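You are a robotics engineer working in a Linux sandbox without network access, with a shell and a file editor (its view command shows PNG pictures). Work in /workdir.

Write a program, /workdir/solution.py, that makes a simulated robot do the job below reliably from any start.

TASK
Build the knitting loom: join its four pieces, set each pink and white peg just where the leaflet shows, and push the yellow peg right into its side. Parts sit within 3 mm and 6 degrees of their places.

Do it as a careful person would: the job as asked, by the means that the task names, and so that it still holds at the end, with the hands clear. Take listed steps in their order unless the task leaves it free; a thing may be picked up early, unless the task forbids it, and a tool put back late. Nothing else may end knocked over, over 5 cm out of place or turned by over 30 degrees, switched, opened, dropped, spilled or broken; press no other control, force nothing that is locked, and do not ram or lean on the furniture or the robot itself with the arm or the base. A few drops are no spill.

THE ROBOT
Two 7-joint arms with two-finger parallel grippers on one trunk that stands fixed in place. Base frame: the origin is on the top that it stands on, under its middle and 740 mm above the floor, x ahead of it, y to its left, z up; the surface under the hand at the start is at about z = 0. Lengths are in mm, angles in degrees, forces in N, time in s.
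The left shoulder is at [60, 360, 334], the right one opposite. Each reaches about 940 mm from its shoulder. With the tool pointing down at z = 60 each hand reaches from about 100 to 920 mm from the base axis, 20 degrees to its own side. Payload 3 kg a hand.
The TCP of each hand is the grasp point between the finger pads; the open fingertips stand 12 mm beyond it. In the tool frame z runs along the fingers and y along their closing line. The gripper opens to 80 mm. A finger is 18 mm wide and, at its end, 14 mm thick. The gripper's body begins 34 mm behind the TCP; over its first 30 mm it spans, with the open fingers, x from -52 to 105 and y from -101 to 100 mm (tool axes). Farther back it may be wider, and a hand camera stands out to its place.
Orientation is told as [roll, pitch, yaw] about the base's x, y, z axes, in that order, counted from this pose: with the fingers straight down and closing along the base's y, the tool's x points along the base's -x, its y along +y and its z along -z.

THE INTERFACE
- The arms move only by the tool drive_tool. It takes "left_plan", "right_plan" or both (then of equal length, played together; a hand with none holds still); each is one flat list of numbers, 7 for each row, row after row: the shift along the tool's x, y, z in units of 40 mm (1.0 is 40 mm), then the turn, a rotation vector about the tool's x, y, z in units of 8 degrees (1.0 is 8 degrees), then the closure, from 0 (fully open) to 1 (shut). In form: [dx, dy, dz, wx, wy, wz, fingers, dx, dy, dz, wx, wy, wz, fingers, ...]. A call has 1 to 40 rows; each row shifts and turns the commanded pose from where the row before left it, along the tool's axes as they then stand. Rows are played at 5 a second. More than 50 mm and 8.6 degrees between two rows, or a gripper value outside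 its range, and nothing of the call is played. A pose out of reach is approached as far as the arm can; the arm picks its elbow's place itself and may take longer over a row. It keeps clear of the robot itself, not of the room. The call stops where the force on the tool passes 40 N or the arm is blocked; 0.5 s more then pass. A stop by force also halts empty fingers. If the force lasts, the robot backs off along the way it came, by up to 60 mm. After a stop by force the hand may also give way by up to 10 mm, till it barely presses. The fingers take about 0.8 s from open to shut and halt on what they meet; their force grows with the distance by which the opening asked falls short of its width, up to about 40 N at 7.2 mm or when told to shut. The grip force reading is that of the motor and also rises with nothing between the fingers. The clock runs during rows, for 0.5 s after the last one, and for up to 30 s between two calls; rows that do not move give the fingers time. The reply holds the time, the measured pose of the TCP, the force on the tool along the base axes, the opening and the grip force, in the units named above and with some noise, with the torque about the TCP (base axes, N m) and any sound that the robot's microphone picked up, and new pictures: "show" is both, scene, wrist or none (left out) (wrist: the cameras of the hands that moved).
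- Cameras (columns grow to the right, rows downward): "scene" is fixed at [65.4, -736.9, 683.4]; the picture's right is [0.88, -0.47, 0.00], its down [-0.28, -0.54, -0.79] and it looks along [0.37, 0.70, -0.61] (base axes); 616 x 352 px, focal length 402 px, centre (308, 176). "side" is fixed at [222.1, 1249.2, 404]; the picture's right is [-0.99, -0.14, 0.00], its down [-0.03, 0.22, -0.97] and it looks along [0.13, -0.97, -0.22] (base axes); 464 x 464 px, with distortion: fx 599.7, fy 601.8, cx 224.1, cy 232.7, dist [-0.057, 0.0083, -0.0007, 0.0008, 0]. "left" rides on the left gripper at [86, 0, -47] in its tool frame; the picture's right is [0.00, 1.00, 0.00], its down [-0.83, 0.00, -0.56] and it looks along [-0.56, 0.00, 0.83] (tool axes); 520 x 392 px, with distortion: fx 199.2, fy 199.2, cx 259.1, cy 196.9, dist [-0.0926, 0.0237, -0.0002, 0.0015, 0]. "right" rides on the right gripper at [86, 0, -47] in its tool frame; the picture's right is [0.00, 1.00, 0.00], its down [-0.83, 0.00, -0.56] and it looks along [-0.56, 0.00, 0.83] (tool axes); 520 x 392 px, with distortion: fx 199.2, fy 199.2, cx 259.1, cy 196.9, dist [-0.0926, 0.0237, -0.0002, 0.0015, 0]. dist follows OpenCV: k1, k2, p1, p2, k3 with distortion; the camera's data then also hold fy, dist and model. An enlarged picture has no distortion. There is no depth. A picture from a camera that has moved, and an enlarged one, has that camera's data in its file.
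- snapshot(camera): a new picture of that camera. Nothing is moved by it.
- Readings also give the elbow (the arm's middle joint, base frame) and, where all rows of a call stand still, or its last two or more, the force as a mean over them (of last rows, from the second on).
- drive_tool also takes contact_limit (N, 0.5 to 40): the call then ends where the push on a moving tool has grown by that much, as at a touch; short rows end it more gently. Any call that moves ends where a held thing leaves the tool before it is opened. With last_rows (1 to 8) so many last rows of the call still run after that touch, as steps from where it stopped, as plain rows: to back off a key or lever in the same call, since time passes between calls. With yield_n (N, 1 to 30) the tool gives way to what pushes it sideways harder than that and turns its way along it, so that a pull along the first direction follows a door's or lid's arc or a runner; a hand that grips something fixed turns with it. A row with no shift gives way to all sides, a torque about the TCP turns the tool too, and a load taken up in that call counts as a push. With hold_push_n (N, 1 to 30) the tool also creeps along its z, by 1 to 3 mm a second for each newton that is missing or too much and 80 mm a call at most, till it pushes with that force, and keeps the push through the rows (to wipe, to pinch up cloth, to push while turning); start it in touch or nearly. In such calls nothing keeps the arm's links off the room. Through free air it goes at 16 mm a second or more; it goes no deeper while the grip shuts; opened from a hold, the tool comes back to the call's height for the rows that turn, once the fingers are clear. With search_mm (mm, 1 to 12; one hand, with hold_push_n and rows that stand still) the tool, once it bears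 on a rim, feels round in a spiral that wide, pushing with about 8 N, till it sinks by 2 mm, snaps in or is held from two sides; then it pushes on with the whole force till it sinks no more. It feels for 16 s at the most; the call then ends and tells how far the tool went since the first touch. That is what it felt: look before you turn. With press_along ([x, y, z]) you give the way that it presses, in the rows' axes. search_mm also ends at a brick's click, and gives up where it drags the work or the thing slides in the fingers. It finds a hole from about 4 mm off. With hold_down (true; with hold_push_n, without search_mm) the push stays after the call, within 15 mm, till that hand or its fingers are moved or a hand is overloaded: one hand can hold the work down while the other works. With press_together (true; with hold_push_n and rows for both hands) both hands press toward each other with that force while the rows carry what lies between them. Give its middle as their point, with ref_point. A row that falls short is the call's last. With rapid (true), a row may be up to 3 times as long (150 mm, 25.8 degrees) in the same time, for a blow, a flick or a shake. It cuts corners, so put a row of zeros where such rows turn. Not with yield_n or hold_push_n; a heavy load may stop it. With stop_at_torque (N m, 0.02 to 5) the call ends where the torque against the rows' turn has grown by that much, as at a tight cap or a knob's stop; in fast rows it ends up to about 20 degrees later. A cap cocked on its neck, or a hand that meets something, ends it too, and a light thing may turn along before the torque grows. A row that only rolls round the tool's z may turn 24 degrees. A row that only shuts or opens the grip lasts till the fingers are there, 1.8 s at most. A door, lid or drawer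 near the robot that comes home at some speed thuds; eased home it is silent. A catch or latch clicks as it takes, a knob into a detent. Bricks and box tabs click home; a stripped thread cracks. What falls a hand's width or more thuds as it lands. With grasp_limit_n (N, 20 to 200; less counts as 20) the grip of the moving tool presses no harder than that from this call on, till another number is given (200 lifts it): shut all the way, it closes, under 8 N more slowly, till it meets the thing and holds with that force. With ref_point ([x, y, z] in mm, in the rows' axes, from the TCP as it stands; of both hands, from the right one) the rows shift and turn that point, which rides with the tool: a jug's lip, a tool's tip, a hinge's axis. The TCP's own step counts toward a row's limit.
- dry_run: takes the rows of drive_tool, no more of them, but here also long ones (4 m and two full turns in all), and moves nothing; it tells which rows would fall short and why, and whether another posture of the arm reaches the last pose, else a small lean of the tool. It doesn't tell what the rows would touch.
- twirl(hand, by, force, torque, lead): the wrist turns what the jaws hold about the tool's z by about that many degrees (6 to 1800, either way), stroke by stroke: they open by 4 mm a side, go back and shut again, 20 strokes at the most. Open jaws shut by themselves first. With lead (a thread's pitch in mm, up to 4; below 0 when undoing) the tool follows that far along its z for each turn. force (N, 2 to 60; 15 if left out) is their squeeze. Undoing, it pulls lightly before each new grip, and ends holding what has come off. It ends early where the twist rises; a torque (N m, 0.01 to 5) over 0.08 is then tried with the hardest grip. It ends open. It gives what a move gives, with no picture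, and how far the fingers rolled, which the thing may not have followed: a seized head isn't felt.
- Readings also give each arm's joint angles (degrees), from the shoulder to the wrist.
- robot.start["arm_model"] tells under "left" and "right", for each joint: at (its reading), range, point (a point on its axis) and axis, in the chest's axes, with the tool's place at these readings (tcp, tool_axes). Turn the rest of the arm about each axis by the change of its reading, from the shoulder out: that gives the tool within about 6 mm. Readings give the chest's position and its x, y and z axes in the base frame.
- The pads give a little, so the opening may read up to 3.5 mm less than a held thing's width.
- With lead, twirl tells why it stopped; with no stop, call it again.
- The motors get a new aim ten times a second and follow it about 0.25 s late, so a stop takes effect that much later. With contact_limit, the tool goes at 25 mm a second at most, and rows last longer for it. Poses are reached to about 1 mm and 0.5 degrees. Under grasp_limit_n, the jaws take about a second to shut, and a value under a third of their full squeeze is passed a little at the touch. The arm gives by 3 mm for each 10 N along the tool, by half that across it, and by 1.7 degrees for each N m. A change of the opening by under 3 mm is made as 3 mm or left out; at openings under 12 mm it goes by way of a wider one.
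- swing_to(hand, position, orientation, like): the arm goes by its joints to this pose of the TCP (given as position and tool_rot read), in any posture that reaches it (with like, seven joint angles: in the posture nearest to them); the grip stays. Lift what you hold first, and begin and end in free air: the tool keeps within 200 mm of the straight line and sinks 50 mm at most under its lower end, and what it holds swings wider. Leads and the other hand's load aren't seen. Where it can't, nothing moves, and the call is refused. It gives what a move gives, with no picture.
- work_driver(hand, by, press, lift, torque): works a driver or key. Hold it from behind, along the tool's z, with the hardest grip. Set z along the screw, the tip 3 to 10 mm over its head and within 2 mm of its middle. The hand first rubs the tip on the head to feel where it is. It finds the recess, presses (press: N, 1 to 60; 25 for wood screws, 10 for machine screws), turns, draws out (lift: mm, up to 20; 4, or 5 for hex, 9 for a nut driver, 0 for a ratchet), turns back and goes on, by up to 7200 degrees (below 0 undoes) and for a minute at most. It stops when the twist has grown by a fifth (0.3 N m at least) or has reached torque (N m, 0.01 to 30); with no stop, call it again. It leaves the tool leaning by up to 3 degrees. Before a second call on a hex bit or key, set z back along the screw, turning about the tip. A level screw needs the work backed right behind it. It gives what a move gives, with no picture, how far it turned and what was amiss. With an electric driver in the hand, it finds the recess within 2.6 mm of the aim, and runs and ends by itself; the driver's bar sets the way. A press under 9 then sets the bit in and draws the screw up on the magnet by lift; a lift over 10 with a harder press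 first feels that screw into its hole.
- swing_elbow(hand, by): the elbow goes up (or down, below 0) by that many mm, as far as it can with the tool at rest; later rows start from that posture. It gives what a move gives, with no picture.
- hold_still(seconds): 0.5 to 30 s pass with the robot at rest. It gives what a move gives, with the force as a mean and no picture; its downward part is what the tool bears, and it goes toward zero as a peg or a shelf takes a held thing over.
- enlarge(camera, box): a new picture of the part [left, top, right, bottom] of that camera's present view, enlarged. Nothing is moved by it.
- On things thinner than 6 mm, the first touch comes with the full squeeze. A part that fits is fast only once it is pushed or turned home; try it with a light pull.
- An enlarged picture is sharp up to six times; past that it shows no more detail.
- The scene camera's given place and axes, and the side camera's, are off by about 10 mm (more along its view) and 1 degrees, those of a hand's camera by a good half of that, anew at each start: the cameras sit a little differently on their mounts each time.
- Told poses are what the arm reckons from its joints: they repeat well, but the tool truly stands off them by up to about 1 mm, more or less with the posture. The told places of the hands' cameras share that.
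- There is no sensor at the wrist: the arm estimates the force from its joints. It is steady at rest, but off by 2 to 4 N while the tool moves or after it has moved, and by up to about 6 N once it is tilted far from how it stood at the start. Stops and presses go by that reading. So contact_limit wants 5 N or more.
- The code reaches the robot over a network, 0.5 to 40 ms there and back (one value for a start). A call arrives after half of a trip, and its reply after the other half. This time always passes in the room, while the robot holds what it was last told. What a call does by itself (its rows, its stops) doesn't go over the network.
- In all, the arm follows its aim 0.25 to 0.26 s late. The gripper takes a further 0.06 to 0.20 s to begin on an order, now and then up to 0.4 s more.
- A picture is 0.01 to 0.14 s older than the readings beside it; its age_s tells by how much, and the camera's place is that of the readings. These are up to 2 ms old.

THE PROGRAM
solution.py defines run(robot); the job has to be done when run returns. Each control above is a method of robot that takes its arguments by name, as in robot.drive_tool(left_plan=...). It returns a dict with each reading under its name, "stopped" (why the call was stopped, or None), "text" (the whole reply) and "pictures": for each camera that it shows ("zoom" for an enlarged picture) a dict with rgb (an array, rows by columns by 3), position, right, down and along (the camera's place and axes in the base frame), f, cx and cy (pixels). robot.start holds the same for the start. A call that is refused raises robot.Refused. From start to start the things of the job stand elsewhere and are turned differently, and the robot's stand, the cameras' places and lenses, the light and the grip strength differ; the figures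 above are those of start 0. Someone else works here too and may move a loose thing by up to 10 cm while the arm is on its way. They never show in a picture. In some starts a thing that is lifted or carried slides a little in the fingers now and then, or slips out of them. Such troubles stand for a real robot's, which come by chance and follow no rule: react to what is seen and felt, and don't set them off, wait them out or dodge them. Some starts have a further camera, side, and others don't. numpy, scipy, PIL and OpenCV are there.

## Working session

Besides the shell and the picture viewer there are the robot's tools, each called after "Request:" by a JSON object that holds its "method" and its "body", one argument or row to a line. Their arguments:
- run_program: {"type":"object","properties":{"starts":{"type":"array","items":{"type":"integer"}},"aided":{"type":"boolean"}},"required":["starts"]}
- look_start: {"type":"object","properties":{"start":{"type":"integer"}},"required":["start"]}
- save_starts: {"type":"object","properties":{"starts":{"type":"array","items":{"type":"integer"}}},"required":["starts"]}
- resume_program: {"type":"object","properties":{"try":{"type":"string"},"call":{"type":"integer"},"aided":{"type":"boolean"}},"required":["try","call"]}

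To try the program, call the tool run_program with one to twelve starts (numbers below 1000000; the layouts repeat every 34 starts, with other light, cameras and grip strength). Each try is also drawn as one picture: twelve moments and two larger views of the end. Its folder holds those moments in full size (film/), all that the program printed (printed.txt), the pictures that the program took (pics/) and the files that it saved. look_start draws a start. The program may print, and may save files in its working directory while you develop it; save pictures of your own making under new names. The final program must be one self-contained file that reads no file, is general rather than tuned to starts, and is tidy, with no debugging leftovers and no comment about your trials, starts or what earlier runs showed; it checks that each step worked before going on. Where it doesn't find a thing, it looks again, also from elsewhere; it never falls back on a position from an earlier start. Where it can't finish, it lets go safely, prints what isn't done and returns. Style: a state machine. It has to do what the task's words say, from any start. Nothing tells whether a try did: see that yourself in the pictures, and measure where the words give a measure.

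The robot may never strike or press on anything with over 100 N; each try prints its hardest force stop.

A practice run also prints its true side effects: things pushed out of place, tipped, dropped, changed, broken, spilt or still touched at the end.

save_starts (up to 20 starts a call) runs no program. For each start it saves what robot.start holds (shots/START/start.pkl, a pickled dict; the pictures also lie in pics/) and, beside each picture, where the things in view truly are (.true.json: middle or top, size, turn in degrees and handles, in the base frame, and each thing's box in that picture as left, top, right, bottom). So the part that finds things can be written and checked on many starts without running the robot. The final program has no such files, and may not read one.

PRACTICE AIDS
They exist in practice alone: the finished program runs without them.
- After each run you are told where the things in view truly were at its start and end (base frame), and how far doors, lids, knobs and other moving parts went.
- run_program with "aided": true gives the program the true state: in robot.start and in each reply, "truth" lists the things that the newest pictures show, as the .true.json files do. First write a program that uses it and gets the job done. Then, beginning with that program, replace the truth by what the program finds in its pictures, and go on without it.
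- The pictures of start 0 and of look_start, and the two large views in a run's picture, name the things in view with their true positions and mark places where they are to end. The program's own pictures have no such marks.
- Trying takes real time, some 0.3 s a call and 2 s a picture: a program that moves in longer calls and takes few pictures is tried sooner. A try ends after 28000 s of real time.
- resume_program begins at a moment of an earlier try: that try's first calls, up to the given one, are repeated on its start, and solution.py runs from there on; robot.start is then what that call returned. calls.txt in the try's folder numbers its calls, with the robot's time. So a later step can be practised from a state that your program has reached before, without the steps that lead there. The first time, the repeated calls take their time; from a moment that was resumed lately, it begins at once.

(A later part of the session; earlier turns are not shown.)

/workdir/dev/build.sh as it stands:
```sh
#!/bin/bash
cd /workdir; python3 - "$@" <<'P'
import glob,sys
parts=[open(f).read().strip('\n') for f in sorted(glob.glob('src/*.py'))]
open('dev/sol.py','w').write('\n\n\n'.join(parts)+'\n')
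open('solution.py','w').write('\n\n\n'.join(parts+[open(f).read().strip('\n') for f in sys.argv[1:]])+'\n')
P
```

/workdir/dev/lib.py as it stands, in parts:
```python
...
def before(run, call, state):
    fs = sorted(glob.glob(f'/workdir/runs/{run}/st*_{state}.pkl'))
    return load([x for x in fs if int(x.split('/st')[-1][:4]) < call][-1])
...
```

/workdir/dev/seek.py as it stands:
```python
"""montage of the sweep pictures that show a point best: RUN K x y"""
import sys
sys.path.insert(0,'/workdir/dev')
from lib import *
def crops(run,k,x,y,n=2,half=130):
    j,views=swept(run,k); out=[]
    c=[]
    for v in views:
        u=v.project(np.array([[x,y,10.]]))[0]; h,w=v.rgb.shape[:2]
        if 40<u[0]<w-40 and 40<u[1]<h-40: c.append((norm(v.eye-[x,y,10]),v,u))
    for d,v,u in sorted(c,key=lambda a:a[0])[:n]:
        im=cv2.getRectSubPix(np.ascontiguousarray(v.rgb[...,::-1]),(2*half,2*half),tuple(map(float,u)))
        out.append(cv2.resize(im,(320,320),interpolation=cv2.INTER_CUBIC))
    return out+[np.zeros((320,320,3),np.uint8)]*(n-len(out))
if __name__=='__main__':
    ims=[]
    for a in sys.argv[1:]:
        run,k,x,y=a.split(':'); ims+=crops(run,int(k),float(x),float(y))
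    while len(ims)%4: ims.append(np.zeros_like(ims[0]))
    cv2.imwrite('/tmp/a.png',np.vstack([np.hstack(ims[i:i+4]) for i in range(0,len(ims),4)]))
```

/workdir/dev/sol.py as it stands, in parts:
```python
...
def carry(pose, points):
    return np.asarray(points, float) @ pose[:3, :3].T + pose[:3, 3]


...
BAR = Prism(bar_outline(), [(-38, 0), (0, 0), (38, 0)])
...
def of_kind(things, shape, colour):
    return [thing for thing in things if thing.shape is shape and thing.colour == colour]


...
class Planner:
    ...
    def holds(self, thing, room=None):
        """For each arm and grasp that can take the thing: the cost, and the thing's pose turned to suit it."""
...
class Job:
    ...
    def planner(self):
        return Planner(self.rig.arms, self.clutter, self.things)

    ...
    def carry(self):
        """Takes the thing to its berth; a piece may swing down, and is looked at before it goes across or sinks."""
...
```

Request:
{"method": "run_program", "body": {
  "starts": [203,215,220,202,206,209,211,218]
}}

```text
start 203: the program ran to its end; ended at 711 s after 571 calls; force stops 0; side effects: none; picture: runs/070_start203/film.png
truly, at the start (base frame, mm): knitting loom bar middle [291.0, -103.0, 11.0], turned 81.0 degrees; knitting loom bar middle [152.0, 66.0, 11.0], turned 75.0 degrees; knitting loom bend middle [290.0, 431.0, 11.0], turned -94.0 degrees; knitting loom bend middle [106.0, -148.0, 11.0], turned 61.0 degrees; loom peg middle [262.0, 274.0, 6.0], turned 78.0 degrees; loom peg middle [203.0, 233.0, 26.0], turned 172.0 degrees; loom peg middle [347.0, 243.0, 36.0], turned -106.0 degrees; loom peg middle [335.0, 201.0, 36.0], turned -106.0 degrees; loom peg middle [389.0, 231.0, 36.0], turned -106.0 degrees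; loom peg middle [377.0, 189.0, 36.0], turned -106.0 degrees; loom peg middle [491.0, 326.0, 26.0], turned 147.0 degrees; loom peg middle [279.0, -281.0, 36.0], turned -89.0 degrees; loom peg middle [225.0, -385.0, 26.0], turned 12.0 degrees; loom peg middle [323.0, -280.0, 36.0], turned -89.0 degrees; loom peg middle [202.0, -429.0, 26.0], turned -99.0 degrees; loom peg middle [367.0, -279.0, 36.0], turned -89.0 degrees
truly, at the end (base frame, mm): knitting loom bar middle [488.0, -452.0, 11.0], turned -94.0 degrees; knitting loom bar middle [584.0, -460.0, 28.0], turned 86.0 degrees; knitting loom bend middle [543.0, -365.0, 11.0], turned 86.0 degrees; knitting loom bend middle [530.0, -546.0, 11.0], turned -95.0 degrees; loom peg middle [262.0, 274.0, 6.0], turned 78.0 degrees; loom peg middle [203.0, 233.0, 26.0], turned 172.0 degrees; loom peg middle [347.0, 243.0, 36.0], turned -106.0 degrees; loom peg middle [335.0, 201.0, 36.0], turned -106.0 degrees; loom peg middle [389.0, 231.0, 36.0], turned -106.0 degrees; loom peg middle [377.0, 189.0, 36.0], turned -106.0 degrees; loom peg middle [491.0, 326.0, 26.0], turned 147.0 degrees; loom peg middle [279.0, -281.0, 36.0], turned -89.0 degrees; loom peg middle [225.0, -385.0, 26.0], turned 12.0 degrees; loom peg middle [323.0, -280.0, 36.0], turned -89.0 degrees; loom peg middle [202.0, -429.0, 26.0], turned -99.0 degrees; loom peg middle [367.0, -279.0, 36.0], turned -89.0 degrees
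CARRY: chaos
CARRY: chaos
CARRY: chaos
call 424 CHOOSE: found no way to set the teal bar
call 473 CHOOSE: found no way to set the teal bar
call 522 CHOOSE: no teal bar is to be seen
call 571 CHOOSE: found no way to set the teal bar
Not done: teal bar, pink peg 1, white peg 1, pink peg 2, white peg 2, pink peg 3, white peg 3, pink peg 4, white peg 4, pink peg 5, white peg 5, pink peg 6, white peg 6, pink peg 7, white peg 7, yellow peg
tasks 10 setbacks 4 calls 571 clock 710.8 real 1350

start 215: the program ran to its end; ended at 870 s after 654 calls; force stops 0; side effects: none; picture: runs/070_start215/film.png
truly, at the start (base frame, mm): knitting loom bar middle [345.0, -493.0, 11.0], turned 168.0 degrees; knitting loom bar middle [424.0, -210.0, 11.0], turned 49.0 degrees; knitting loom bend middle [197.0, -258.0, 11.0], turned 151.0 degrees; knitting loom bend middle [353.0, -358.0, 11.0], turned 176.0 degrees; loom peg middle [267.0, -86.0, 26.0], turned -19.0 degrees; loom peg middle [326.0, -40.0, 36.0], turned -117.0 degrees; loom peg middle [385.0, -21.0, 36.0], turned -117.0 degrees; loom peg middle [366.0, -60.0, 36.0], turned -117.0 degrees; loom peg middle [425.0, -41.0, 36.0], turned -117.0 degrees; loom peg middle [383.0, -126.0, 6.0], turned 155.0 degrees; loom peg middle [464.0, -60.0, 36.0], turned -117.0 degrees; loom peg middle [126.0, -509.0, 26.0], turned -82.0 degrees; loom peg middle [132.0, -668.0, 26.0], turned 107.0 degrees; loom peg middle [313.0, -608.0, 36.0], turned -90.0 degrees; loom peg middle [361.0, -732.0, 26.0], turned -175.0 degrees; loom peg middle [357.0, -608.0, 36.0], turned -90.0 degrees
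truly, at the end (base frame, mm): knitting loom bar middle [375.0, 169.0, 11.0], turned -58.0 degrees; knitting loom bar middle [457.0, 219.0, 28.0], turned 121.0 degrees; knitting loom bend middle [370.0, 271.0, 11.0], turned 121.0 degrees; knitting loom bend middle [464.0, 118.0, 11.0], turned -59.0 degrees; loom peg middle [267.0, -86.0, 26.0], turned -19.0 degrees; loom peg middle [326.0, -40.0, 36.0], turned -117.0 degrees; loom peg middle [385.0, -21.0, 36.0], turned -117.0 degrees; loom peg middle [366.0, -60.0, 36.0], turned -117.0 degrees; loom peg middle [425.0, -41.0, 36.0], turned -117.0 degrees; loom peg middle [383.0, -126.0, 6.0], turned 155.0 degrees; loom peg middle [464.0, -60.0, 36.0], turned -117.0 degrees; loom peg middle [126.0, -509.0, 26.0], turned -82.0 degrees; loom peg middle [132.0, -668.0, 26.0], turned 107.0 degrees; loom peg middle [313.0, -608.0, 36.0], turned -90.0 degrees; loom peg middle [361.0, -732.0, 26.0], turned -175.0 degrees; loom peg middle [357.0, -608.0, 36.0], turned -90.0 degrees
CARRY: chaos
call 209 FETCH: the left hand did not arrive: stopped in row 4 (left hand): the force on the tool changed by as much as was asked; the commanded pose now lies on the row's line, as far along as the tool got
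CARRY: chaos
CARRY: chaos
CARRY: chaos
call 546 CHOOSE: found no way to set the teal bar
call 595 CHOOSE: found no way to set the teal bar
call 649 FETCH: the teal bar is not where it was
Not done: teal bar, pink peg 1, white peg 1, pink peg 2, white peg 2, pink peg 3, white peg 3, pink peg 4, white peg 4, pink peg 5, white peg 5, pink peg 6, white peg 6, pink peg 7, white peg 7, yellow peg
tasks 13 setbacks 4 calls 654 clock 870.1 real 1506

start 220: the program ran to its end; ended at 1357 s after 1010 calls; force stops 0; side effects: none; picture: runs/070_start220/film.png
truly, at the start (base frame, mm): knitting loom bar middle [304.0, -456.0, 11.0], turned 144.0 degrees; knitting loom bar middle [394.0, -272.0, 11.0], turned -170.0 degrees; knitting loom bend middle [203.0, -250.0, 11.0], turned -90.0 degrees; knitting loom bend middle [151.0, -483.0, 11.0], turned 86.0 degrees; loom peg middle [127.0, 27.0, 26.0], turned 14.0 degrees; loom peg middle [190.0, -82.0, 36.0], turned -113.0 degrees; loom peg middle [462.0, -72.0, 26.0], turned 67.0 degrees; loom peg middle [230.0, -100.0, 36.0], turned -113.0 degrees; loom peg middle [288.0, -77.0, 36.0], turned -113.0 degrees; loom peg middle [271.0, -117.0, 36.0], turned -113.0 degrees; loom peg middle [387.0, -96.0, 26.0], turned 140.0 degrees; loom peg middle [216.0, -574.0, 26.0], turned 112.0 degrees; loom peg middle [125.0, -670.0, 26.0], turned 58.0 degrees; loom peg middle [326.0, -602.0, 36.0], turned -80.0 degrees; loom peg middle [194.0, -661.0, 26.0], turned 77.0 degrees; loom peg middle [369.0, -594.0, 36.0], turned -80.0 degrees
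truly, at the end (base frame, mm): knitting loom bar middle [365.0, 69.0, 11.0], turned -4.0 degrees; knitting loom bar middle [373.0, 168.0, 11.0], turned -4.0 degrees; knitting loom bend middle [279.0, 126.0, 11.0], turned 175.0 degrees; knitting loom bend middle [459.0, 112.0, 11.0], turned -5.0 degrees; loom peg middle [373.0, 168.0, 34.0], turned 84.0 degrees; loom peg middle [264.0, 108.0, 34.0], turned -91.0 degrees; loom peg middle [471.0, 92.0, 34.0], turned 79.0 degrees; loom peg middle [449.0, 159.0, 34.0], turned -109.0 degrees; loom peg middle [403.0, 66.0, 34.0], turned -80.0 degrees; loom peg middle [296.0, 171.0, 34.0], turned -91.0 degrees; loom peg middle [327.0, 72.0, 34.0], turned 104.0 degrees; loom peg middle [216.0, -574.0, 26.0], turned 112.0 degrees; loom peg middle [125.0, -670.0, 26.0], turned 58.0 degrees; loom peg middle [326.0, -602.0, 36.0], turned -80.0 degrees; loom peg middle [194.0, -661.0, 26.0], turned 77.0 degrees; loom peg middle [369.0, -594.0, 36.0], turned -80.0 degrees
CARRY: chaos
CARRY: chaos
call 350 FETCH: the right hand did not arrive: stopped in row 4 (right hand): the force on the tool changed by as much as was asked; the commanded pose now lies on the row's line, as far along as the tool got
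CARRY: chaos
CARRY: chaos
CARRY: chaos
CARRY: chaos
Not done: white peg 1, white peg 2, white peg 3, white peg 4, white peg 5, white peg 6, white peg 7, yellow peg
tasks 28 setbacks 1 calls 1010 clock 1356.5 real 2047

start 202: the program ran to its end; ended at 1081 s after 867 calls; force stops 1, the hardest at 40 N; side effects: none; picture: runs/070_start202/film.png
truly, at the start (base frame, mm): knitting loom bar middle [286.0, -61.0, 11.0], turned -120.0 degrees; knitting loom bar middle [429.0, -40.0, 11.0], turned -128.0 degrees; knitting loom bend middle [134.0, 102.0, 11.0], turned -77.0 degrees; knitting loom bend middle [317.0, -242.0, 11.0], turned -54.0 degrees; loom peg middle [279.0, 314.0, 26.0], turned 41.0 degrees; loom peg middle [308.0, 163.0, 36.0], turned -93.0 degrees; loom peg middle [354.0, 204.0, 36.0], turned -93.0 degrees; loom peg middle [352.0, 161.0, 36.0], turned -93.0 degrees; loom peg middle [398.0, 202.0, 36.0], turned -93.0 degrees; loom peg middle [385.0, 134.0, 26.0], turned -13.0 degrees; loom peg middle [403.0, 317.0, 26.0], turned -165.0 degrees; loom peg middle [216.0, -332.0, 26.0], turned 131.0 degrees; loom peg middle [281.0, -465.0, 26.0], turned 124.0 degrees; loom peg middle [313.0, -358.0, 36.0], turned -90.0 degrees; loom peg middle [313.0, -402.0, 36.0], turned -90.0 degrees; loom peg middle [357.0, -358.0, 36.0], turned -90.0 degrees
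truly, at the end (base frame, mm): knitting loom bar middle [307.0, 58.0, 12.0], turned 91.0 degrees; knitting loom bar middle [206.0, 55.0, 33.0], turned 90.0 degrees; knitting loom bend middle [255.0, 145.0, 29.0], turned 91.0 degrees; knitting loom bend middle [258.0, -33.0, 11.0], turned -89.0 degrees; loom peg middle [279.0, 314.0, 26.0], turned 41.0 degrees; loom peg middle [308.0, 164.0, 36.0], turned -102.0 degrees; loom peg middle [354.0, 205.0, 36.0], turned -93.0 degrees; loom peg middle [352.0, 161.0, 36.0], turned -93.0 degrees; loom peg middle [398.0, 202.0, 36.0], turned -93.0 degrees; loom peg middle [385.0, 134.0, 26.0], turned -13.0 degrees; loom peg middle [403.0, 317.0, 26.0], turned -165.0 degrees; loom peg middle [216.0, -332.0, 26.0], turned 131.0 degrees; loom peg middle [281.0, -465.0, 26.0], turned 124.0 degrees; loom peg middle [313.0, -358.0, 36.0], turned -90.0 degrees; loom peg middle [313.0, -402.0, 36.0], turned -90.0 degrees; loom peg middle [357.0, -358.0, 36.0], turned -90.0 degrees
call 88 CARRY: the right hand did not arrive: stopped in row 3 (right hand): the held thing left the tool; the commanded pose is now the measured one
CARRY: chaos
CARRY: chaos
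CARRY: chaos
CARRY: chaos
call 663 SEAT: the teal bar did not go home
call 720 CHOOSE: no teal bend is to be seen
call 867 CHOOSE: no teal bend is to be seen
Not done: right bend, teal bar, pink peg 1, white peg 1, pink peg 2, white peg 2, pink peg 3, white peg 3, pink peg 4, white peg 4, pink peg 5, white peg 5, pink peg 6, white peg 6, pink peg 7, white peg 7, yellow peg
tasks 13 setbacks 4 calls 867 clock 1081.2 real 1863

start 206: the program ran to its end; ended at 1573 s after 1231 calls; force stops 0; side effects: none; picture: runs/070_start206/film.png
truly, at the start (base frame, mm): knitting loom bar middle [307.0, -190.0, 11.0], turned -15.0 degrees; knitting loom bar middle [334.0, -62.0, 11.0], turned 67.0 degrees; knitting loom bend middle [141.0, -31.0, 11.0], turned -78.0 degrees; knitting loom bend middle [102.0, -533.0, 11.0], turned -1.0 degrees; loom peg middle [185.0, 168.0, 26.0], turned 170.0 degrees; loom peg middle [269.0, 68.0, 36.0], turned -90.0 degrees; loom peg middle [313.0, 112.0, 36.0], turned -90.0 degrees; loom peg middle [313.0, 68.0, 36.0], turned -90.0 degrees; loom peg middle [357.0, 112.0, 36.0], turned -90.0 degrees; loom peg middle [357.0, 68.0, 36.0], turned -90.0 degrees; loom peg middle [401.0, 112.0, 36.0], turned -90.0 degrees; loom peg middle [274.0, -557.0, 36.0], turned -90.0 degrees; loom peg middle [274.0, -601.0, 36.0], turned -90.0 degrees; loom peg middle [318.0, -557.0, 36.0], turned -90.0 degrees; loom peg middle [318.0, -601.0, 36.0], turned -90.0 degrees; loom peg middle [362.0, -557.0, 36.0], turned -90.0 degrees
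truly, at the end (base frame, mm): knitting loom bar middle [339.0, -124.0, 11.0], turned 134.0 degrees; knitting loom bar middle [266.0, -193.0, 11.0], turned 134.0 degrees; knitting loom bend middle [240.0, -93.0, 11.0], turned 134.0 degrees; knitting loom bend middle [365.0, -224.0, 11.0], turned -46.0 degrees; loom peg middle [173.0, -305.0, 7.0], turned 39.0 degrees; loom peg middle [244.0, -70.0, 34.0], turned -123.0 degrees; loom peg middle [389.0, -220.0, 34.0], turned -135.0 degrees; loom peg middle [312.0, -97.0, 34.0], turned -132.0 degrees; loom peg middle [216.0, -135.0, 34.0], turned -125.0 degrees; loom peg middle [266.0, -193.0, 34.0], turned -125.0 degrees; loom peg middle [365.0, -151.0, 34.0], turned -138.0 degrees; loom peg middle [274.0, -557.0, 36.0], turned -90.0 degrees; loom peg middle [274.0, -601.0, 36.0], turned -90.0 degrees; loom peg middle [318.0, -557.0, 36.0], turned -90.0 degrees; loom peg middle [318.0, -601.0, 36.0], turned -90.0 degrees; loom peg middle [362.0, -557.0, 36.0], turned -90.0 degrees
call 103 FETCH: the left hand did not arrive: stopped in row 4 (left hand): the force on the tool changed by as much as was asked; the commanded pose now lies on the row's line, as far along as the tool got
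CARRY: chaos
CARRY: chaos
CARRY: chaos
CARRY: chaos
CARRY: chaos
CARRY: chaos
call 1133 CHOOSE: found no way to set the pink peg 6
call 1182 CHOOSE: found no way to set the pink peg 6
call 1231 CHOOSE: found no way to set the pink peg 6
Not done: white peg 1, white peg 2, white peg 3, white peg 4, white peg 5, pink peg 6, white peg 6, white peg 7, yellow peg
tasks 28 setbacks 4 calls 1231 clock 1573.0 real 2405

start 209: the program ran to its end; ended at 1020 s after 794 calls; force stops 0; side effects: none; picture: runs/070_start209/film.png
truly, at the start (base frame, mm): knitting loom bar middle [205.0, -181.0, 11.0], turned -138.0 degrees; knitting loom bar middle [374.0, -77.0, 11.0], turned 8.0 degrees; knitting loom bend middle [293.0, 59.0, 11.0], turned 96.0 degrees; knitting loom bend middle [359.0, -193.0, 11.0], turned 66.0 degrees; loom peg middle [146.0, 243.0, 26.0], turned -16.0 degrees; loom peg middle [281.0, 180.0, 36.0], turned -98.0 degrees; loom peg middle [331.0, 217.0, 36.0], turned -98.0 degrees; loom peg middle [325.0, 174.0, 36.0], turned -98.0 degrees; loom peg middle [374.0, 211.0, 36.0], turned -98.0 degrees; loom peg middle [368.0, 167.0, 36.0], turned -98.0 degrees; loom peg middle [418.0, 205.0, 36.0], turned -98.0 degrees; loom peg middle [216.0, -366.0, 26.0], turned -121.0 degrees; loom peg middle [281.0, -490.0, 26.0], turned 9.0 degrees; loom peg middle [331.0, -420.0, 36.0], turned -88.0 degrees; loom peg middle [332.0, -464.0, 36.0], turned -88.0 degrees; loom peg middle [375.0, -419.0, 36.0], turned -88.0 degrees
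truly, at the end (base frame, mm): knitting loom bar middle [268.0, -59.0, 11.0], turned -77.0 degrees; knitting loom bar middle [365.0, -36.0, 11.0], turned 103.0 degrees; knitting loom bend middle [337.0, -135.0, 11.0], turned -77.0 degrees; knitting loom bend middle [296.0, 40.0, 11.0], turned 103.0 degrees; loom peg middle [276.0, -96.0, 34.0], turned 60.0 degrees; loom peg middle [274.0, 49.0, 34.0], turned -134.0 degrees; loom peg middle [365.0, -36.0, 34.0], turned -121.0 degrees; loom peg middle [379.0, -111.0, 34.0], turned -120.0 degrees; loom peg middle [259.0, -22.0, 34.0], turned -135.0 degrees; loom peg middle [344.0, 37.0, 34.0], turned -123.0 degrees; loom peg middle [321.0, -152.0, 34.0], turned -135.0 degrees; loom peg middle [216.0, -366.0, 26.0], turned -121.0 degrees; loom peg middle [281.0, -490.0, 26.0], turned 9.0 degrees; loom peg middle [331.0, -420.0, 36.0], turned -88.0 degrees; loom peg middle [332.0, -464.0, 36.0], turned -88.0 degrees; loom peg middle [375.0, -419.0, 36.0], turned -88.0 degrees
CARRY: chaos
CARRY: chaos
CARRY: chaos
CARRY: chaos
CARRY: chaos
Not done: white peg 1, white peg 2, white peg 3, white peg 4, white peg 5, white peg 6, white peg 7, yellow peg
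tasks 23 setbacks 0 calls 794 clock 1020.1 real 1578

start 211: the program ran to its end; ended at 1388 s after 1087 calls; force stops 0; side effects: none; picture: runs/070_start211/film.png
truly, at the start (base frame, mm): knitting loom bar middle [261.0, -302.0, 11.0], turned 12.0 degrees; knitting loom bar middle [246.0, -138.0, 11.0], turned 7.0 degrees; knitting loom bend middle [397.0, 165.0, 11.0], turned -18.0 degrees; knitting loom bend middle [311.0, -413.0, 11.0], turned -90.0 degrees; loom peg middle [214.0, 142.0, 26.0], turned 100.0 degrees; loom peg middle [166.0, -1.0, 36.0], turned -73.0 degrees; loom peg middle [239.0, 182.0, 26.0], turned -129.0 degrees; loom peg middle [208.0, 12.0, 36.0], turned -73.0 degrees; loom peg middle [237.0, 67.0, 36.0], turned -73.0 degrees; loom peg middle [250.0, 25.0, 36.0], turned -73.0 degrees; loom peg middle [279.0, 80.0, 36.0], turned -73.0 degrees; loom peg middle [187.0, -381.0, 26.0], turned -175.0 degrees; loom peg middle [194.0, -552.0, 26.0], turned 42.0 degrees; loom peg middle [379.0, -510.0, 36.0], turned -93.0 degrees; loom peg middle [377.0, -554.0, 36.0], turned -93.0 degrees; loom peg middle [423.0, -512.0, 36.0], turned -93.0 degrees
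truly, at the end (base frame, mm): knitting loom bar middle [416.0, 319.0, 11.0], turned -30.0 degrees; knitting loom bar middle [467.0, 405.0, 11.0], turned 150.0 degrees; knitting loom bend middle [519.0, 317.0, 11.0], turned -31.0 degrees; knitting loom bend middle [365.0, 408.0, 11.0], turned 150.0 degrees; loom peg middle [384.0, 339.0, 34.0], turned 128.0 degrees; loom peg middle [343.0, 398.0, 34.0], turned 34.0 degrees; loom peg middle [449.0, 300.0, 34.0], turned -143.0 degrees; loom peg middle [400.0, 441.0, 34.0], turned 25.0 degrees; loom peg middle [467.0, 405.0, 34.0], turned 14.0 degrees; loom peg middle [531.0, 363.0, 34.0], turned -18.0 degrees; loom peg middle [521.0, 294.0, 34.0], turned -34.0 degrees; loom peg middle [187.0, -381.0, 26.0], turned -175.0 degrees; loom peg middle [194.0, -552.0, 26.0], turned 42.0 degrees; loom peg middle [379.0, -510.0, 36.0], turned -93.0 degrees; loom peg middle [377.0, -554.0, 36.0], turned -93.0 degrees; loom peg middle [423.0, -512.0, 36.0], turned -93.0 degrees
CARRY: chaos
CARRY: chaos
call 445 CARRY: the right hand did not arrive: stopped in row 4 (right hand): the held thing left the tool; the commanded pose is now the measured one
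CARRY: chaos
CARRY: chaos
call 694 AIM: the loom is not where it was
CARRY: chaos
CARRY: the left hand has no clear way
Not done: white peg 1, white peg 2, white peg 3, white peg 4, white peg 5, white peg 6, white peg 7, yellow peg
tasks 26 setbacks 2 calls 1087 clock 1387.8 real 2162

start 218: the program ran to its end; ended at 1254 s after 967 calls; force stops 0; side effects: none; picture: runs/070_start218/film.png
truly, at the start (base frame, mm): knitting loom bar middle [117.0, -179.0, 11.0], turned 71.0 degrees; knitting loom bar middle [239.0, -461.0, 11.0], turned -114.0 degrees; knitting loom bend middle [330.0, -187.0, 11.0], turned -98.0 degrees; knitting loom bend middle [437.0, -360.0, 11.0], turned -43.0 degrees; loom peg middle [182.0, -6.0, 26.0], turned 63.0 degrees; loom peg middle [308.0, -13.0, 36.0], turned -80.0 degrees; loom peg middle [344.0, 38.0, 36.0], turned -80.0 degrees; loom peg middle [351.0, -5.0, 36.0], turned -80.0 degrees; loom peg middle [387.0, 46.0, 36.0], turned -80.0 degrees; loom peg middle [453.0, -112.0, 26.0], turned 44.0 degrees; loom peg middle [430.0, 54.0, 36.0], turned -80.0 degrees; loom peg middle [186.0, -608.0, 6.0], turned 86.0 degrees; loom peg middle [107.0, -677.0, 26.0], turned 150.0 degrees; loom peg middle [282.0, -546.0, 6.0], turned 175.0 degrees; loom peg middle [278.0, -634.0, 36.0], turned -91.0 degrees; loom peg middle [338.0, -451.0, 26.0], turned -77.0 degrees
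truly, at the end (base frame, mm): knitting loom bar middle [428.0, 202.0, 11.0], turned 35.0 degrees; knitting loom bar middle [370.0, 284.0, 11.0], turned -145.0 degrees; knitting loom bend middle [326.0, 192.0, 11.0], turned -145.0 degrees; knitting loom bend middle [473.0, 294.0, 11.0], turned 35.0 degrees; loom peg middle [397.0, 181.0, 34.0], turned 141.0 degrees; loom peg middle [66.0, 224.0, 7.0], turned -112.0 degrees; loom peg middle [459.0, 224.0, 34.0], turned -56.0 degrees; loom peg middle [370.0, 284.0, 34.0], turned -40.0 degrees; loom peg middle [436.0, 324.0, 34.0], turned -79.0 degrees; loom peg middle [495.0, 287.0, 34.0], turned 63.0 degrees; loom peg middle [325.0, 168.0, 34.0], turned -84.0 degrees; loom peg middle [186.0, -608.0, 6.0], turned 86.0 degrees; loom peg middle [107.0, -677.0, 26.0], turned 150.0 degrees; loom peg middle [282.0, -546.0, 6.0], turned 175.0 degrees; loom peg middle [278.0, -634.0, 36.0], turned -91.0 degrees; loom peg middle [338.0, -451.0, 26.0], turned -77.0 degrees
CARRY: chaos
CARRY: chaos
CARRY: chaos
CARRY: chaos
CARRY: chaos
CARRY: chaos
call 863 CHOOSE: found no way to set the pink peg 6
call 915 CHOOSE: found no way to set the pink peg 6
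call 967 CHOOSE: found no way to set the pink peg 6
Not done: white peg 1, white peg 2, white peg 3, white peg 4, white peg 5, pink peg 6, white peg 6, white peg 7, yellow peg
tasks 22 setbacks 3 calls 967 clock 1225.2 real 1925
```

```bash
cd /workdir && bash dev/build.sh; python3 dev/seek.py 070_start203:-1:560:-455 070_start215:-1:440:205 070_start202:-1:240:80 070_start202:-7:240:80; cat > /tmp/t3.py <<'E'
import sys
sys.path.insert(0,'/workdir/dev')
from lib import *
for run,call in (('070_start203',424),('070_start203',473),('070_start203',571),('070_start215',546),('070_start215',595),('070_start215',645),('070_start202',720)):
    job=before(run,call+1,'choose')
    for t in of_kind(job.things,BAR,'teal'):
        p=inv(job.loom.site)@t.pose
        print(run,call,list(job.loom.parts),'bar in loom frame',carry(p,BAR.middle).round(),'x',p[:3,0].round(2),'z',p[:3,2].round(2),'holds',len(job.planner.holds(t)))
E
python3 /tmp/t3.py; grep -v "fit" runs/070_start202/log.txt | awk '/^CHOOSE call 6[0-9][0-9]/{p=1} p' | head -50 | cut -c1-200
```

```text
070_start203 424 ['purple bar', 'right bend', 'left bend'] bar in loom frame [ 1. 47. 29.] x [-1. -0.  0.] z [ 0.   -0.84  0.53] holds 0
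070_start203 473 ['purple bar', 'right bend', 'left bend'] bar in loom frame [ 2. 39. 41.] x [ 0.93 -0.2   0.31] z [-0.34 -0.8   0.49] holds 0
070_start203 571 ['purple bar', 'right bend', 'left bend'] bar in loom frame [ 2. 47. 29.] x [ 1.    0.02 -0.03] z [ 0.03 -0.84  0.54] holds 0
070_start215 546 ['purple bar', 'right bend', 'left bend'] bar in loom frame [-0. 47. 28.] x [ 1.  0. -0.] z [ 0.   -0.83  0.55] holds 0
070_start215 595 ['purple bar', 'right bend', 'left bend'] bar in loom frame [-0. 46. 28.] x [-1.  0.  0.] z [-0.   -0.84  0.55] holds 0
070_start215 645 ['purple bar', 'right bend', 'left bend'] bar in loom frame [ 1. 46. 28.] x [ 1.    0.02 -0.03] z [-0.03 -0.22 -0.97] holds 45
CHOOSE call 617 clock 788.7 real 1388
  task teal bar [325. -37.  17.] -> spot [210.  60.   0.] left cost 2.22 pick [ -56.  477.   31. -109.    6.   -1.] put [-63. 336.  14. -27.  -0.   0.]
FETCH call 618 clock 788.7 real 1407
CARRY call 625 clock 831.4 real 1420
AIM call 630 clock 839.1 real 1438
LAY call 631 clock 839.1 real 1439
RELEASE call 633 clock 841.9 real 1445
CHECK call 635 clock 844.4 real 1446
  tumbled []
CHOOSE call 636 clock 844.4 real 1449
  task teal bar [210.  59.   0.] -> teal bar [324. -37.   0.] left cost 1.37 pick [-63. 336.  14. -27.  -0.   0.] put [ -56.  477.   14. -109.   -0.    0.]
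FETCH call 637 clock 844.4 real 1449
CARRY call 644 clock 851.7 real 1456
AIM call 649 clock 859.1 real 1470
  gap error -2.53 [-178.60823590189847, 179.56836493011474]
ENTER call 650 clock 859.1 real 1471
    meas [-0.58 -0.07 25.63 -0.49 -0.19 -0.28] F [ 1.2  2.2 -2.2] w 29.9
    meas [ 0.24 -0.05 24.58  0.53 -0.16 -0.14] F [ 0.1  2.4 -1.9] w 29.9
    meas [-0.1   0.55 17.03  0.14  4.36 -0.3 ] F [0.2 2.1 5.5] w 29.9
SEAT call 656 clock 863.9 real 1479
    meas [-0.1   0.48 16.82  0.07  4.56 -0.28] F [0.2 2.1 5.5] w 29.9
    ! 658 drive_tool stopped in row 4 (left hand): the force on the tool changed by as much as was asked; the c  [([323.6, -37.5, 29.9], [-0.7, 2.8, -0.6])]
    meas [-0.24  1.11 15.81  0.25  5.73  0.09] F [-0.7  2.8 -0.6] w 29.9
    ! 660 drive_tool stopped in row 4 (left hand): the force on the tool changed by as much as was asked; the c  [([323.6, -37.0, 29.9], [-1.7, 2.5, -2.5])]
    meas [-0.19  0.74 15.9   0.02  5.75  0.32] F [-1.7  2.5 -2.5] w 29.9
    ! 662 drive_tool stopped in row 4 (left hand): the force on the tool changed by as much as was asked; the c  [([323.6, -37.3, 29.9], [-1.3, 2.5, -2.5])]
    meas [-0.67  0.99 15.82  0.19  6.08  0.31] F [-1.3  2.5 -2.5] w 29.9
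  TROUBLE the teal bar did not go home
RECOVER call 663 clock 868.7 real 1491
    ! 666 drive_tool stopped in row 38 (left hand): the force on the tool changed by as much as was asked; the   [([209.5, 58.7, 39.4], [1.7, 0.9, -2.7])]
SURVEY call 669 clock 886.7 real 1525
  found {'wood_f': 3, 'teal_f': 1, 'purple_f': 1, 'pink': 7, 'white': 5, 'yellow': 1} lying 0 seated 2 MB 446
  tumbled []
CHOOSE call 720 clock 916.5 real 1595
  TROUBLE no teal bend is to be seen
RECOVER call 720 clock 916.5 real 1595
SURVEY call 720 clock 916.5 real 1595
  found {'wood_f': 3, 'teal_f': 1, 'purple_f': 1, 'pink': 7, 'white': 7, 'yellow': 1} lying 0 seated 2 MB 446
SURVEY call 769 clock 971.7 real 1682
  found {'wood_f': 3, 'teal_f': 1, 'purple_f': 1, 'pink': 7, 'white': 7, 'yellow': 1} lying 0 seated 2 MB 446
SURVEY call 818 clock 1027.4 real 1779
  found {'wood_f': 3, 'teal_f': 1, 'purple_f': 1, 'pink': 7, 'white': 7, 'yellow': 1} lying 0 seated 2 MB 446
  tumbled []
CHOOSE call 867 clock 1081.2 real 1863
  TROUBLE no teal bend is to be seen
RECOVER call 867 clock 1081.2 real 1863
PARK call 867 clock 1081.2 real 1863
```

View /tmp/a.png

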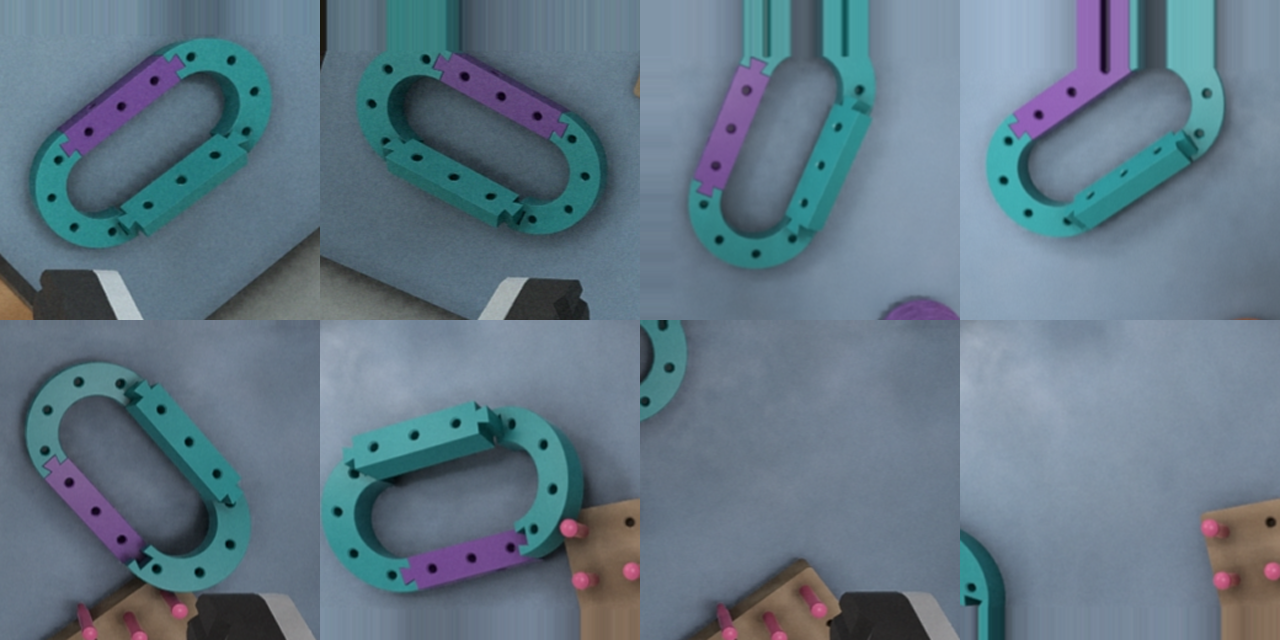

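```bash
cd /workdir && sed -n 1,75p src/30_finding.py; sed -n 98,200p src/30_finding.py
```

```text
# ---------------------------------------------------------------- finding things

ON_TABLE = (6, 6, 0.7, 0.4, 0.4, 8)
FALLEN = (6, 6, 4, 8, 8, 8)
WORK_AREA = ((10, 690), (-1020, 640))
WHOLE_TABLE = ((-60, 720), (-1100, 900))
STOCK = {(BAR, "purple"): 1, (BAR, "teal"): 1, (BEND, "teal"): 2, (RACK, "wood"): 2,
         (PEG, "pink"): 7, (PEG, "white"): 7, (PEG, "yellow"): 1}


class Plan:
    """Pictures laid over one another on level planes.  Maps are indexed [y, x]."""

    def __init__(self, views, area, cell=2.0):
        self.views = views
        self.area = area
        self.cell = cell
        self.origin = np.array(area, float)[:, 0]
        self.size = tuple(int(span / cell) for span in np.ptp(area, axis=1))

    def lay(self, view, image, z):
        plane = [[self.cell, 0, self.origin[0]], [0, self.cell, self.origin[1]], [0, 0, z], [0, 0, 1]]
        return cv2.warpPerspective(image, view.matrix @ plane, self.size, flags=cv2.WARP_INVERSE_MAP | cv2.INTER_LINEAR)

    def evidence(self, colour, heights):
        """How much of a colour the pictures show at these heights over each cell."""
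        shown, weight = (sum(self.lay(view, image(view), z) for view in self.views for z in heights)
                         for image in (lambda view: view.likeness(colour) * view.clear, lambda view: view.clear))
        return shown / np.maximum(weight, 0.6 * len(heights))

    def places(self, rows, columns):
        return self.origin + self.cell * np.c_[columns, rows]

    def spot(self, evidence, outline, yaws, least, count, band=(3, 8)):
        """Poses at which an outline is filled with evidence and a band round it isn't, the best first."""
        half = math.ceil((np.linalg.norm(outline, axis=1).max() + band[1]) / self.cell)
        scores = []
        for yaw in yaws:
            inside = np.zeros((2 * half + 1,) * 2, np.uint8)
            corners = np.array(outline) @ frame(yaw=yaw)[:2, :2].T / self.cell + half
            cv2.fillPoly(inside, [np.int32(np.round(corners * 16))], 1, shift=4)
            away = cv2.distanceTransform(1 - inside, cv2.DIST_L2, 5) * self.cell
            ring = (away >= band[0]) & (away <= band[1])
            kernel = np.float32(inside / inside.sum() - ring / ring.sum())
            scores.append(cv2.filter2D(evidence, -1, kernel, borderType=cv2.BORDER_CONSTANT))
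        best, places = np.max(scores, 0), []
        while len(places) < count and best.max() > least:
            row, column = map(int, np.unravel_index(best.argmax(), best.shape))
            yaw = yaws[np.argmax([score[row, column] for score in scores])]
            places.append(frame(*self.places(row, column)[0], 0, yaw))
            cv2.circle(best, (column, row), max(4, half // 3), 0, -1)
        return places


def fit_each(thing, views, reach, others=()):
    """Fits a thing in each of the views that show enough of it."""
    fits = [fit_shape(thing.shape, [thing.colour], thing.pose, [view], (6, 6, 3, 0.8, 0.8, 5), reach, others)
            for view in views]
    return [fit for fit in fits if fit.sought > 80]


def confirm_flat(guess, views, reach, play, others=()):
    """The piece or rack within `reach` of a guessed one, and how well it fits views that disagree by `play` mm."""
    fit = fit_shape(guess.shape, [guess.colour], guess.pose, views, ON_TABLE, reach, others)
    thing = replace(guess, pose=levelled(fit.pose))
    return thing, np.mean([fit.quality for fit in fit_each(thing, views, play, others)] or [0])


def flat_guesses(plan, shape, colour, count):
    yaws = np.arange(0, 360 if shape is BEND else 180, 7.5)
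    evidence = plan.evidence(colour, [shape.height * 0.7])
    return [Thing(shape, colour, place @ frame(*-shape.middle[:2]))
            for place in plan.spot(evidence, shape.outline - shape.middle[:2], yaws, 0.4, count)]


def likeliest(candidates):
    """Of some pieces and racks, each with a quality, the best that are in stock and don't run into one another."""
    found = []
    for thing, quality in sorted(candidates, key=lambda candidate: -candidate[1]):
        if (quality > 0.55 and len(of_kind(found, thing.shape, thing.colour)) < STOCK[thing.shape, thing.colour]
                and within(carry(thing.pose, thing.shape.solid), found, 4.5).mean() < 0.2):
            found.append(thing)
    return found


def within(points, flats, distance):
    """Which points are this near to the inside of one of some pieces or racks."""
    solid = np.vstack([np.empty((0, 3))] + [carry(flat.pose, flat.shape.solid) for flat in flats])
    return cKDTree(solid).query(points)[0] < distance


class Volume:
    """How surely each cell of the space over the table has a colour that none of the known things accounts for."""
    CELL = 4.0

    def __init__(self, views, area, colour, known):
        plan = Plan(views, area, self.CELL)
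        self.corner = np.r_[plan.origin, -self.CELL / 2]
        self.cells = np.dstack([(z > 0) * plan.evidence(colour, [z]).T ** 3
                                for z in np.arange(self.corner[2], 140, self.CELL)])
        coloured = np.argwhere(self.cells > 0.1)
        self.cells[tuple(coloured[within(self.corner + self.CELL * coloured, known, 11)].T)] = 0

    def lumps(self):
        """The middles of the largest lumps of the colour."""
        labels, _ = ndimage.label(self.cells > 0.4)
        sizes = np.bincount(labels.ravel())
        return [self.corner + self.CELL * np.argwhere(labels == label).mean(0)
                for label in 1 + np.argsort(-sizes[1:])[:5] if sizes[label] > 400]

    def fill(self, shape, middle):
        """The pose at which a shape fills a lump best; it is bred from poses that are turned at random."""
        grid = np.mgrid[-84:85:7, -84:85:7, -10:33:7].reshape(3, -1).T
        shell = grid[np.abs(cKDTree(shape.solid).query(grid)[0] - 10) < 4.5]
        points = np.vstack([shape.solid, shell]) - shape.solid.mean(0)
        weights = np.r_[np.full(len(shape.solid), 1 / len(shape.solid)), np.full(len(shell), -1 / len(shell))]
        random = np.random.default_rng(0)
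        turns, places = Rotation.random(1200, random), np.tile(middle, (1200, 1))
        for spread in (0, 12, 8, 5, 3):
            turns = Rotation.from_rotvec(random.normal(0, spread, places.shape), degrees=True) * turns
            places = places + random.normal(0, spread / 2, places.shape)
            cells = (points @ turns.inv().as_matrix() + (places - self.corner)[:, None]) / self.CELL
            scores = ndimage.map_coordinates(self.cells, cells.T, order=0).T @ weights
            best = np.repeat(np.argsort(-scores)[:30], 20)
            turns, places = turns[best], places[best]
        return twist([*places[0], *turns[0].as_rotvec(degrees=True)]) @ frame(*-shape.solid.mean(0))


def tumbled_guesses(plan, flats):
    """Pieces that would account for what is left of their colour, as far as some are missing."""
    for colour in ("purple", "teal"):
        missing = [shape for shape in (BAR, BEND) if len(of_kind(flats, shape, colour)) < STOCK.get((shape, colour), 0)]
        volume = missing and Volume(plan.views, plan.area, colour, flats)
        for shape, middle in itertools.product(missing, volume and volume.lumps()):
            pose = volume.fill(shape, middle)
            for roll in (0, 45, 90, 135) if shape is BAR else (0,):
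                yield Thing(shape, colour, pose @ frame(z=HEIGHT / 2, roll=roll) @ frame(z=-HEIGHT / 2))


def hole_darkness(view, piece, others):
    """For each hole of a piece that should be in sight, by what share it is darker than the face round it."""
    mouths = carry(piece.pose, np.insert(piece.shape.holes, 2, HEIGHT, axis=1))
    sight = view.eye - mouths
    mouths = mouths[(sight @ piece.pose[:3, 2] > 0.4 * np.linalg.norm(sight, axis=1)) & in_sight(view, mouths, others)]
    spots = np.insert(arc(1.5, 0, 300, 6) + arc(8, 0, 300, 6), 2, 0, axis=1) @ piece.pose[:3, :3].T
    light = view.sample(view.smooth, view.project(mouths[:, None] + spots)).sum(2)
    return 1 - light[:, :6].min(1) / (np.median(light[:, 6:], axis=1) + 1)


def faced(piece, views, others):
    """The piece as it is or turned over: whichever has its holes on the face that shows them."""
    return max((piece, replace(piece, pose=piece.pose @ UPSIDE_DOWN)),
               key=lambda way: sum(darkness - 0.35 for view in views for darkness in hole_darkness(view, way, others)))


def confirm_tumbled(guess, views, others):
    """The piece near a guessed one, however it lies, and how well it fits."""
    pose = guess.pose
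    for reach in (10, 5):
        pose = fit_shape(guess.shape, [guess.colour], pose, views, FALLEN, reach, others).pose
    thing = faced(replace(guess, pose=pose), views, others).settled(8)
    return thing, np.mean([fit.quality for fit in fit_each(thing, views, 5, others)] or [0]) - 0.05 * thing.tumbled


def review_pieces(plan, flats):
    """The pieces and the racks, allowing for pieces that have fallen and lean or lie on another face."""
    guesses = [flat for flat in flats if flat.shape is not RACK] + list(tumbled_guesses(plan, flats))
    return likeliest([(rack, 1.0) for rack in of_kind(flats, RACK, "wood")]
                     + [confirm_tumbled(guess, plan.views, neighbours(guess, flats)) for guess in guesses])


def neighbours(thing, things):
    """The things that are near enough to hide a part of a thing."""
    span = np.ptp(thing.shape.box[:2], axis=1).max() / 2
    return [other for other in things if other is not thing
            and norm(other.place[:2] - thing.place[:2]) < span + (80 if other.shape is PEG else 140)]
```

```bash
cd /workdir && python3 - <<'E'
import glob,re
rows=[]
for f in sorted(glob.glob('runs/0[4-9]*/log.txt')):
    L=open(f).read().split('\n')
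    for k,l in enumerate(L):
        if l.startswith('  gap error'):
            g=float(l.split()[2]); out=''; stops=0
            for m in L[k+1:]:
                if m.startswith('    !'): stops+=1
                if m.startswith('AIM'): out='miss'; break
                if 'TROUBLE' in m: out=m.strip()[8:40]; break
                if m.startswith('RELEASE'): out='ok'; break
            rows.append((g,out,stops,f.split('/')[1]))
rows.sort()
import numpy as np
g=np.array([r[0] for r in rows]); print(len(g),np.percentile(g,[5,25,50,75,95]))
for r in rows:
    if r[1]!='ok' or r[2] or not -0.9<r[0]<1.2: print(r)
E
```

```text
118 [-1.21   -0.255   0.385   0.9975  2.722 ]
(-2.53, 'the teal bar did not go home', 3, '070_start202')
(-2.26, 'miss', 1, '068_start216')
(-2.18, 'ok', 0, '068_start216')
(-1.44, 'ok', 1, '062_start201')
(-1.28, 'ok', 0, '042_start64')
(-1.21, 'ok', 0, '059_start181')
(-1.21, 'ok', 0, '070_start220')
(-1.18, 'ok', 0, '051_start121')
(-1.05, 'ok', 1, '057_start168')
(-1.02, 'ok', 1, '062_start204')
(-1.01, 'ok', 0, '057_start160')
(-0.95, 'ok', 0, '062_start200')
(-0.95, 'ok', 0, '063_start212')
(-0.9, 'ok', 0, '065_start25')
(-0.19, 'ok', 1, '068_start207')
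(0.29, 'ok', 1, '062_start207')
(0.71, 'miss', 1, '069_start200')
(0.82, 'ok', 1, '068_start210')
(0.87, 'ok', 1, '070_start218')
(0.92, 'ok', 1, '068_start201')
(1.08, 'miss', 1, '070_start206')
(1.16, 'miss', 0, '063_start208')
(1.21, 'ok', 0, '062_start205')
(1.28, 'ok', 0, '060_start198')
(1.36, 'miss', 1, '069_start200')
(1.38, 'miss', 1, '058_start173')
(1.44, 'ok', 0, '057_start156')
(1.55, 'ok', 1, '051_start133')
(1.63, 'ok', 0, '059_start185')
(1.75, 'miss', 1, '069_start200')
(1.78, 'miss', 1, '056_start122')
(1.8, 'ok', 0, '066_start25')
(1.84, 'ok', 0, '069_start212')
(2.06, 'ok', 0, '057_start141')
(2.08, 'ok', 0, '066_start8')
(2.42, 'miss', 1, '066_start25')
(2.58, 'ok', 0, '069_start205')
(2.71, 'miss', 1, '069_start205')
(2.79, 'ok', 0, '069_start217')
(2.96, 'miss', 1, '069_start212')
(3.1, 'miss', 1, '066_start8')
(3.11, 'miss', 1, '066_start8')
(3.51, 'miss', 1, '069_start217')
(4.17, 'miss', 1, '069_start217')
```

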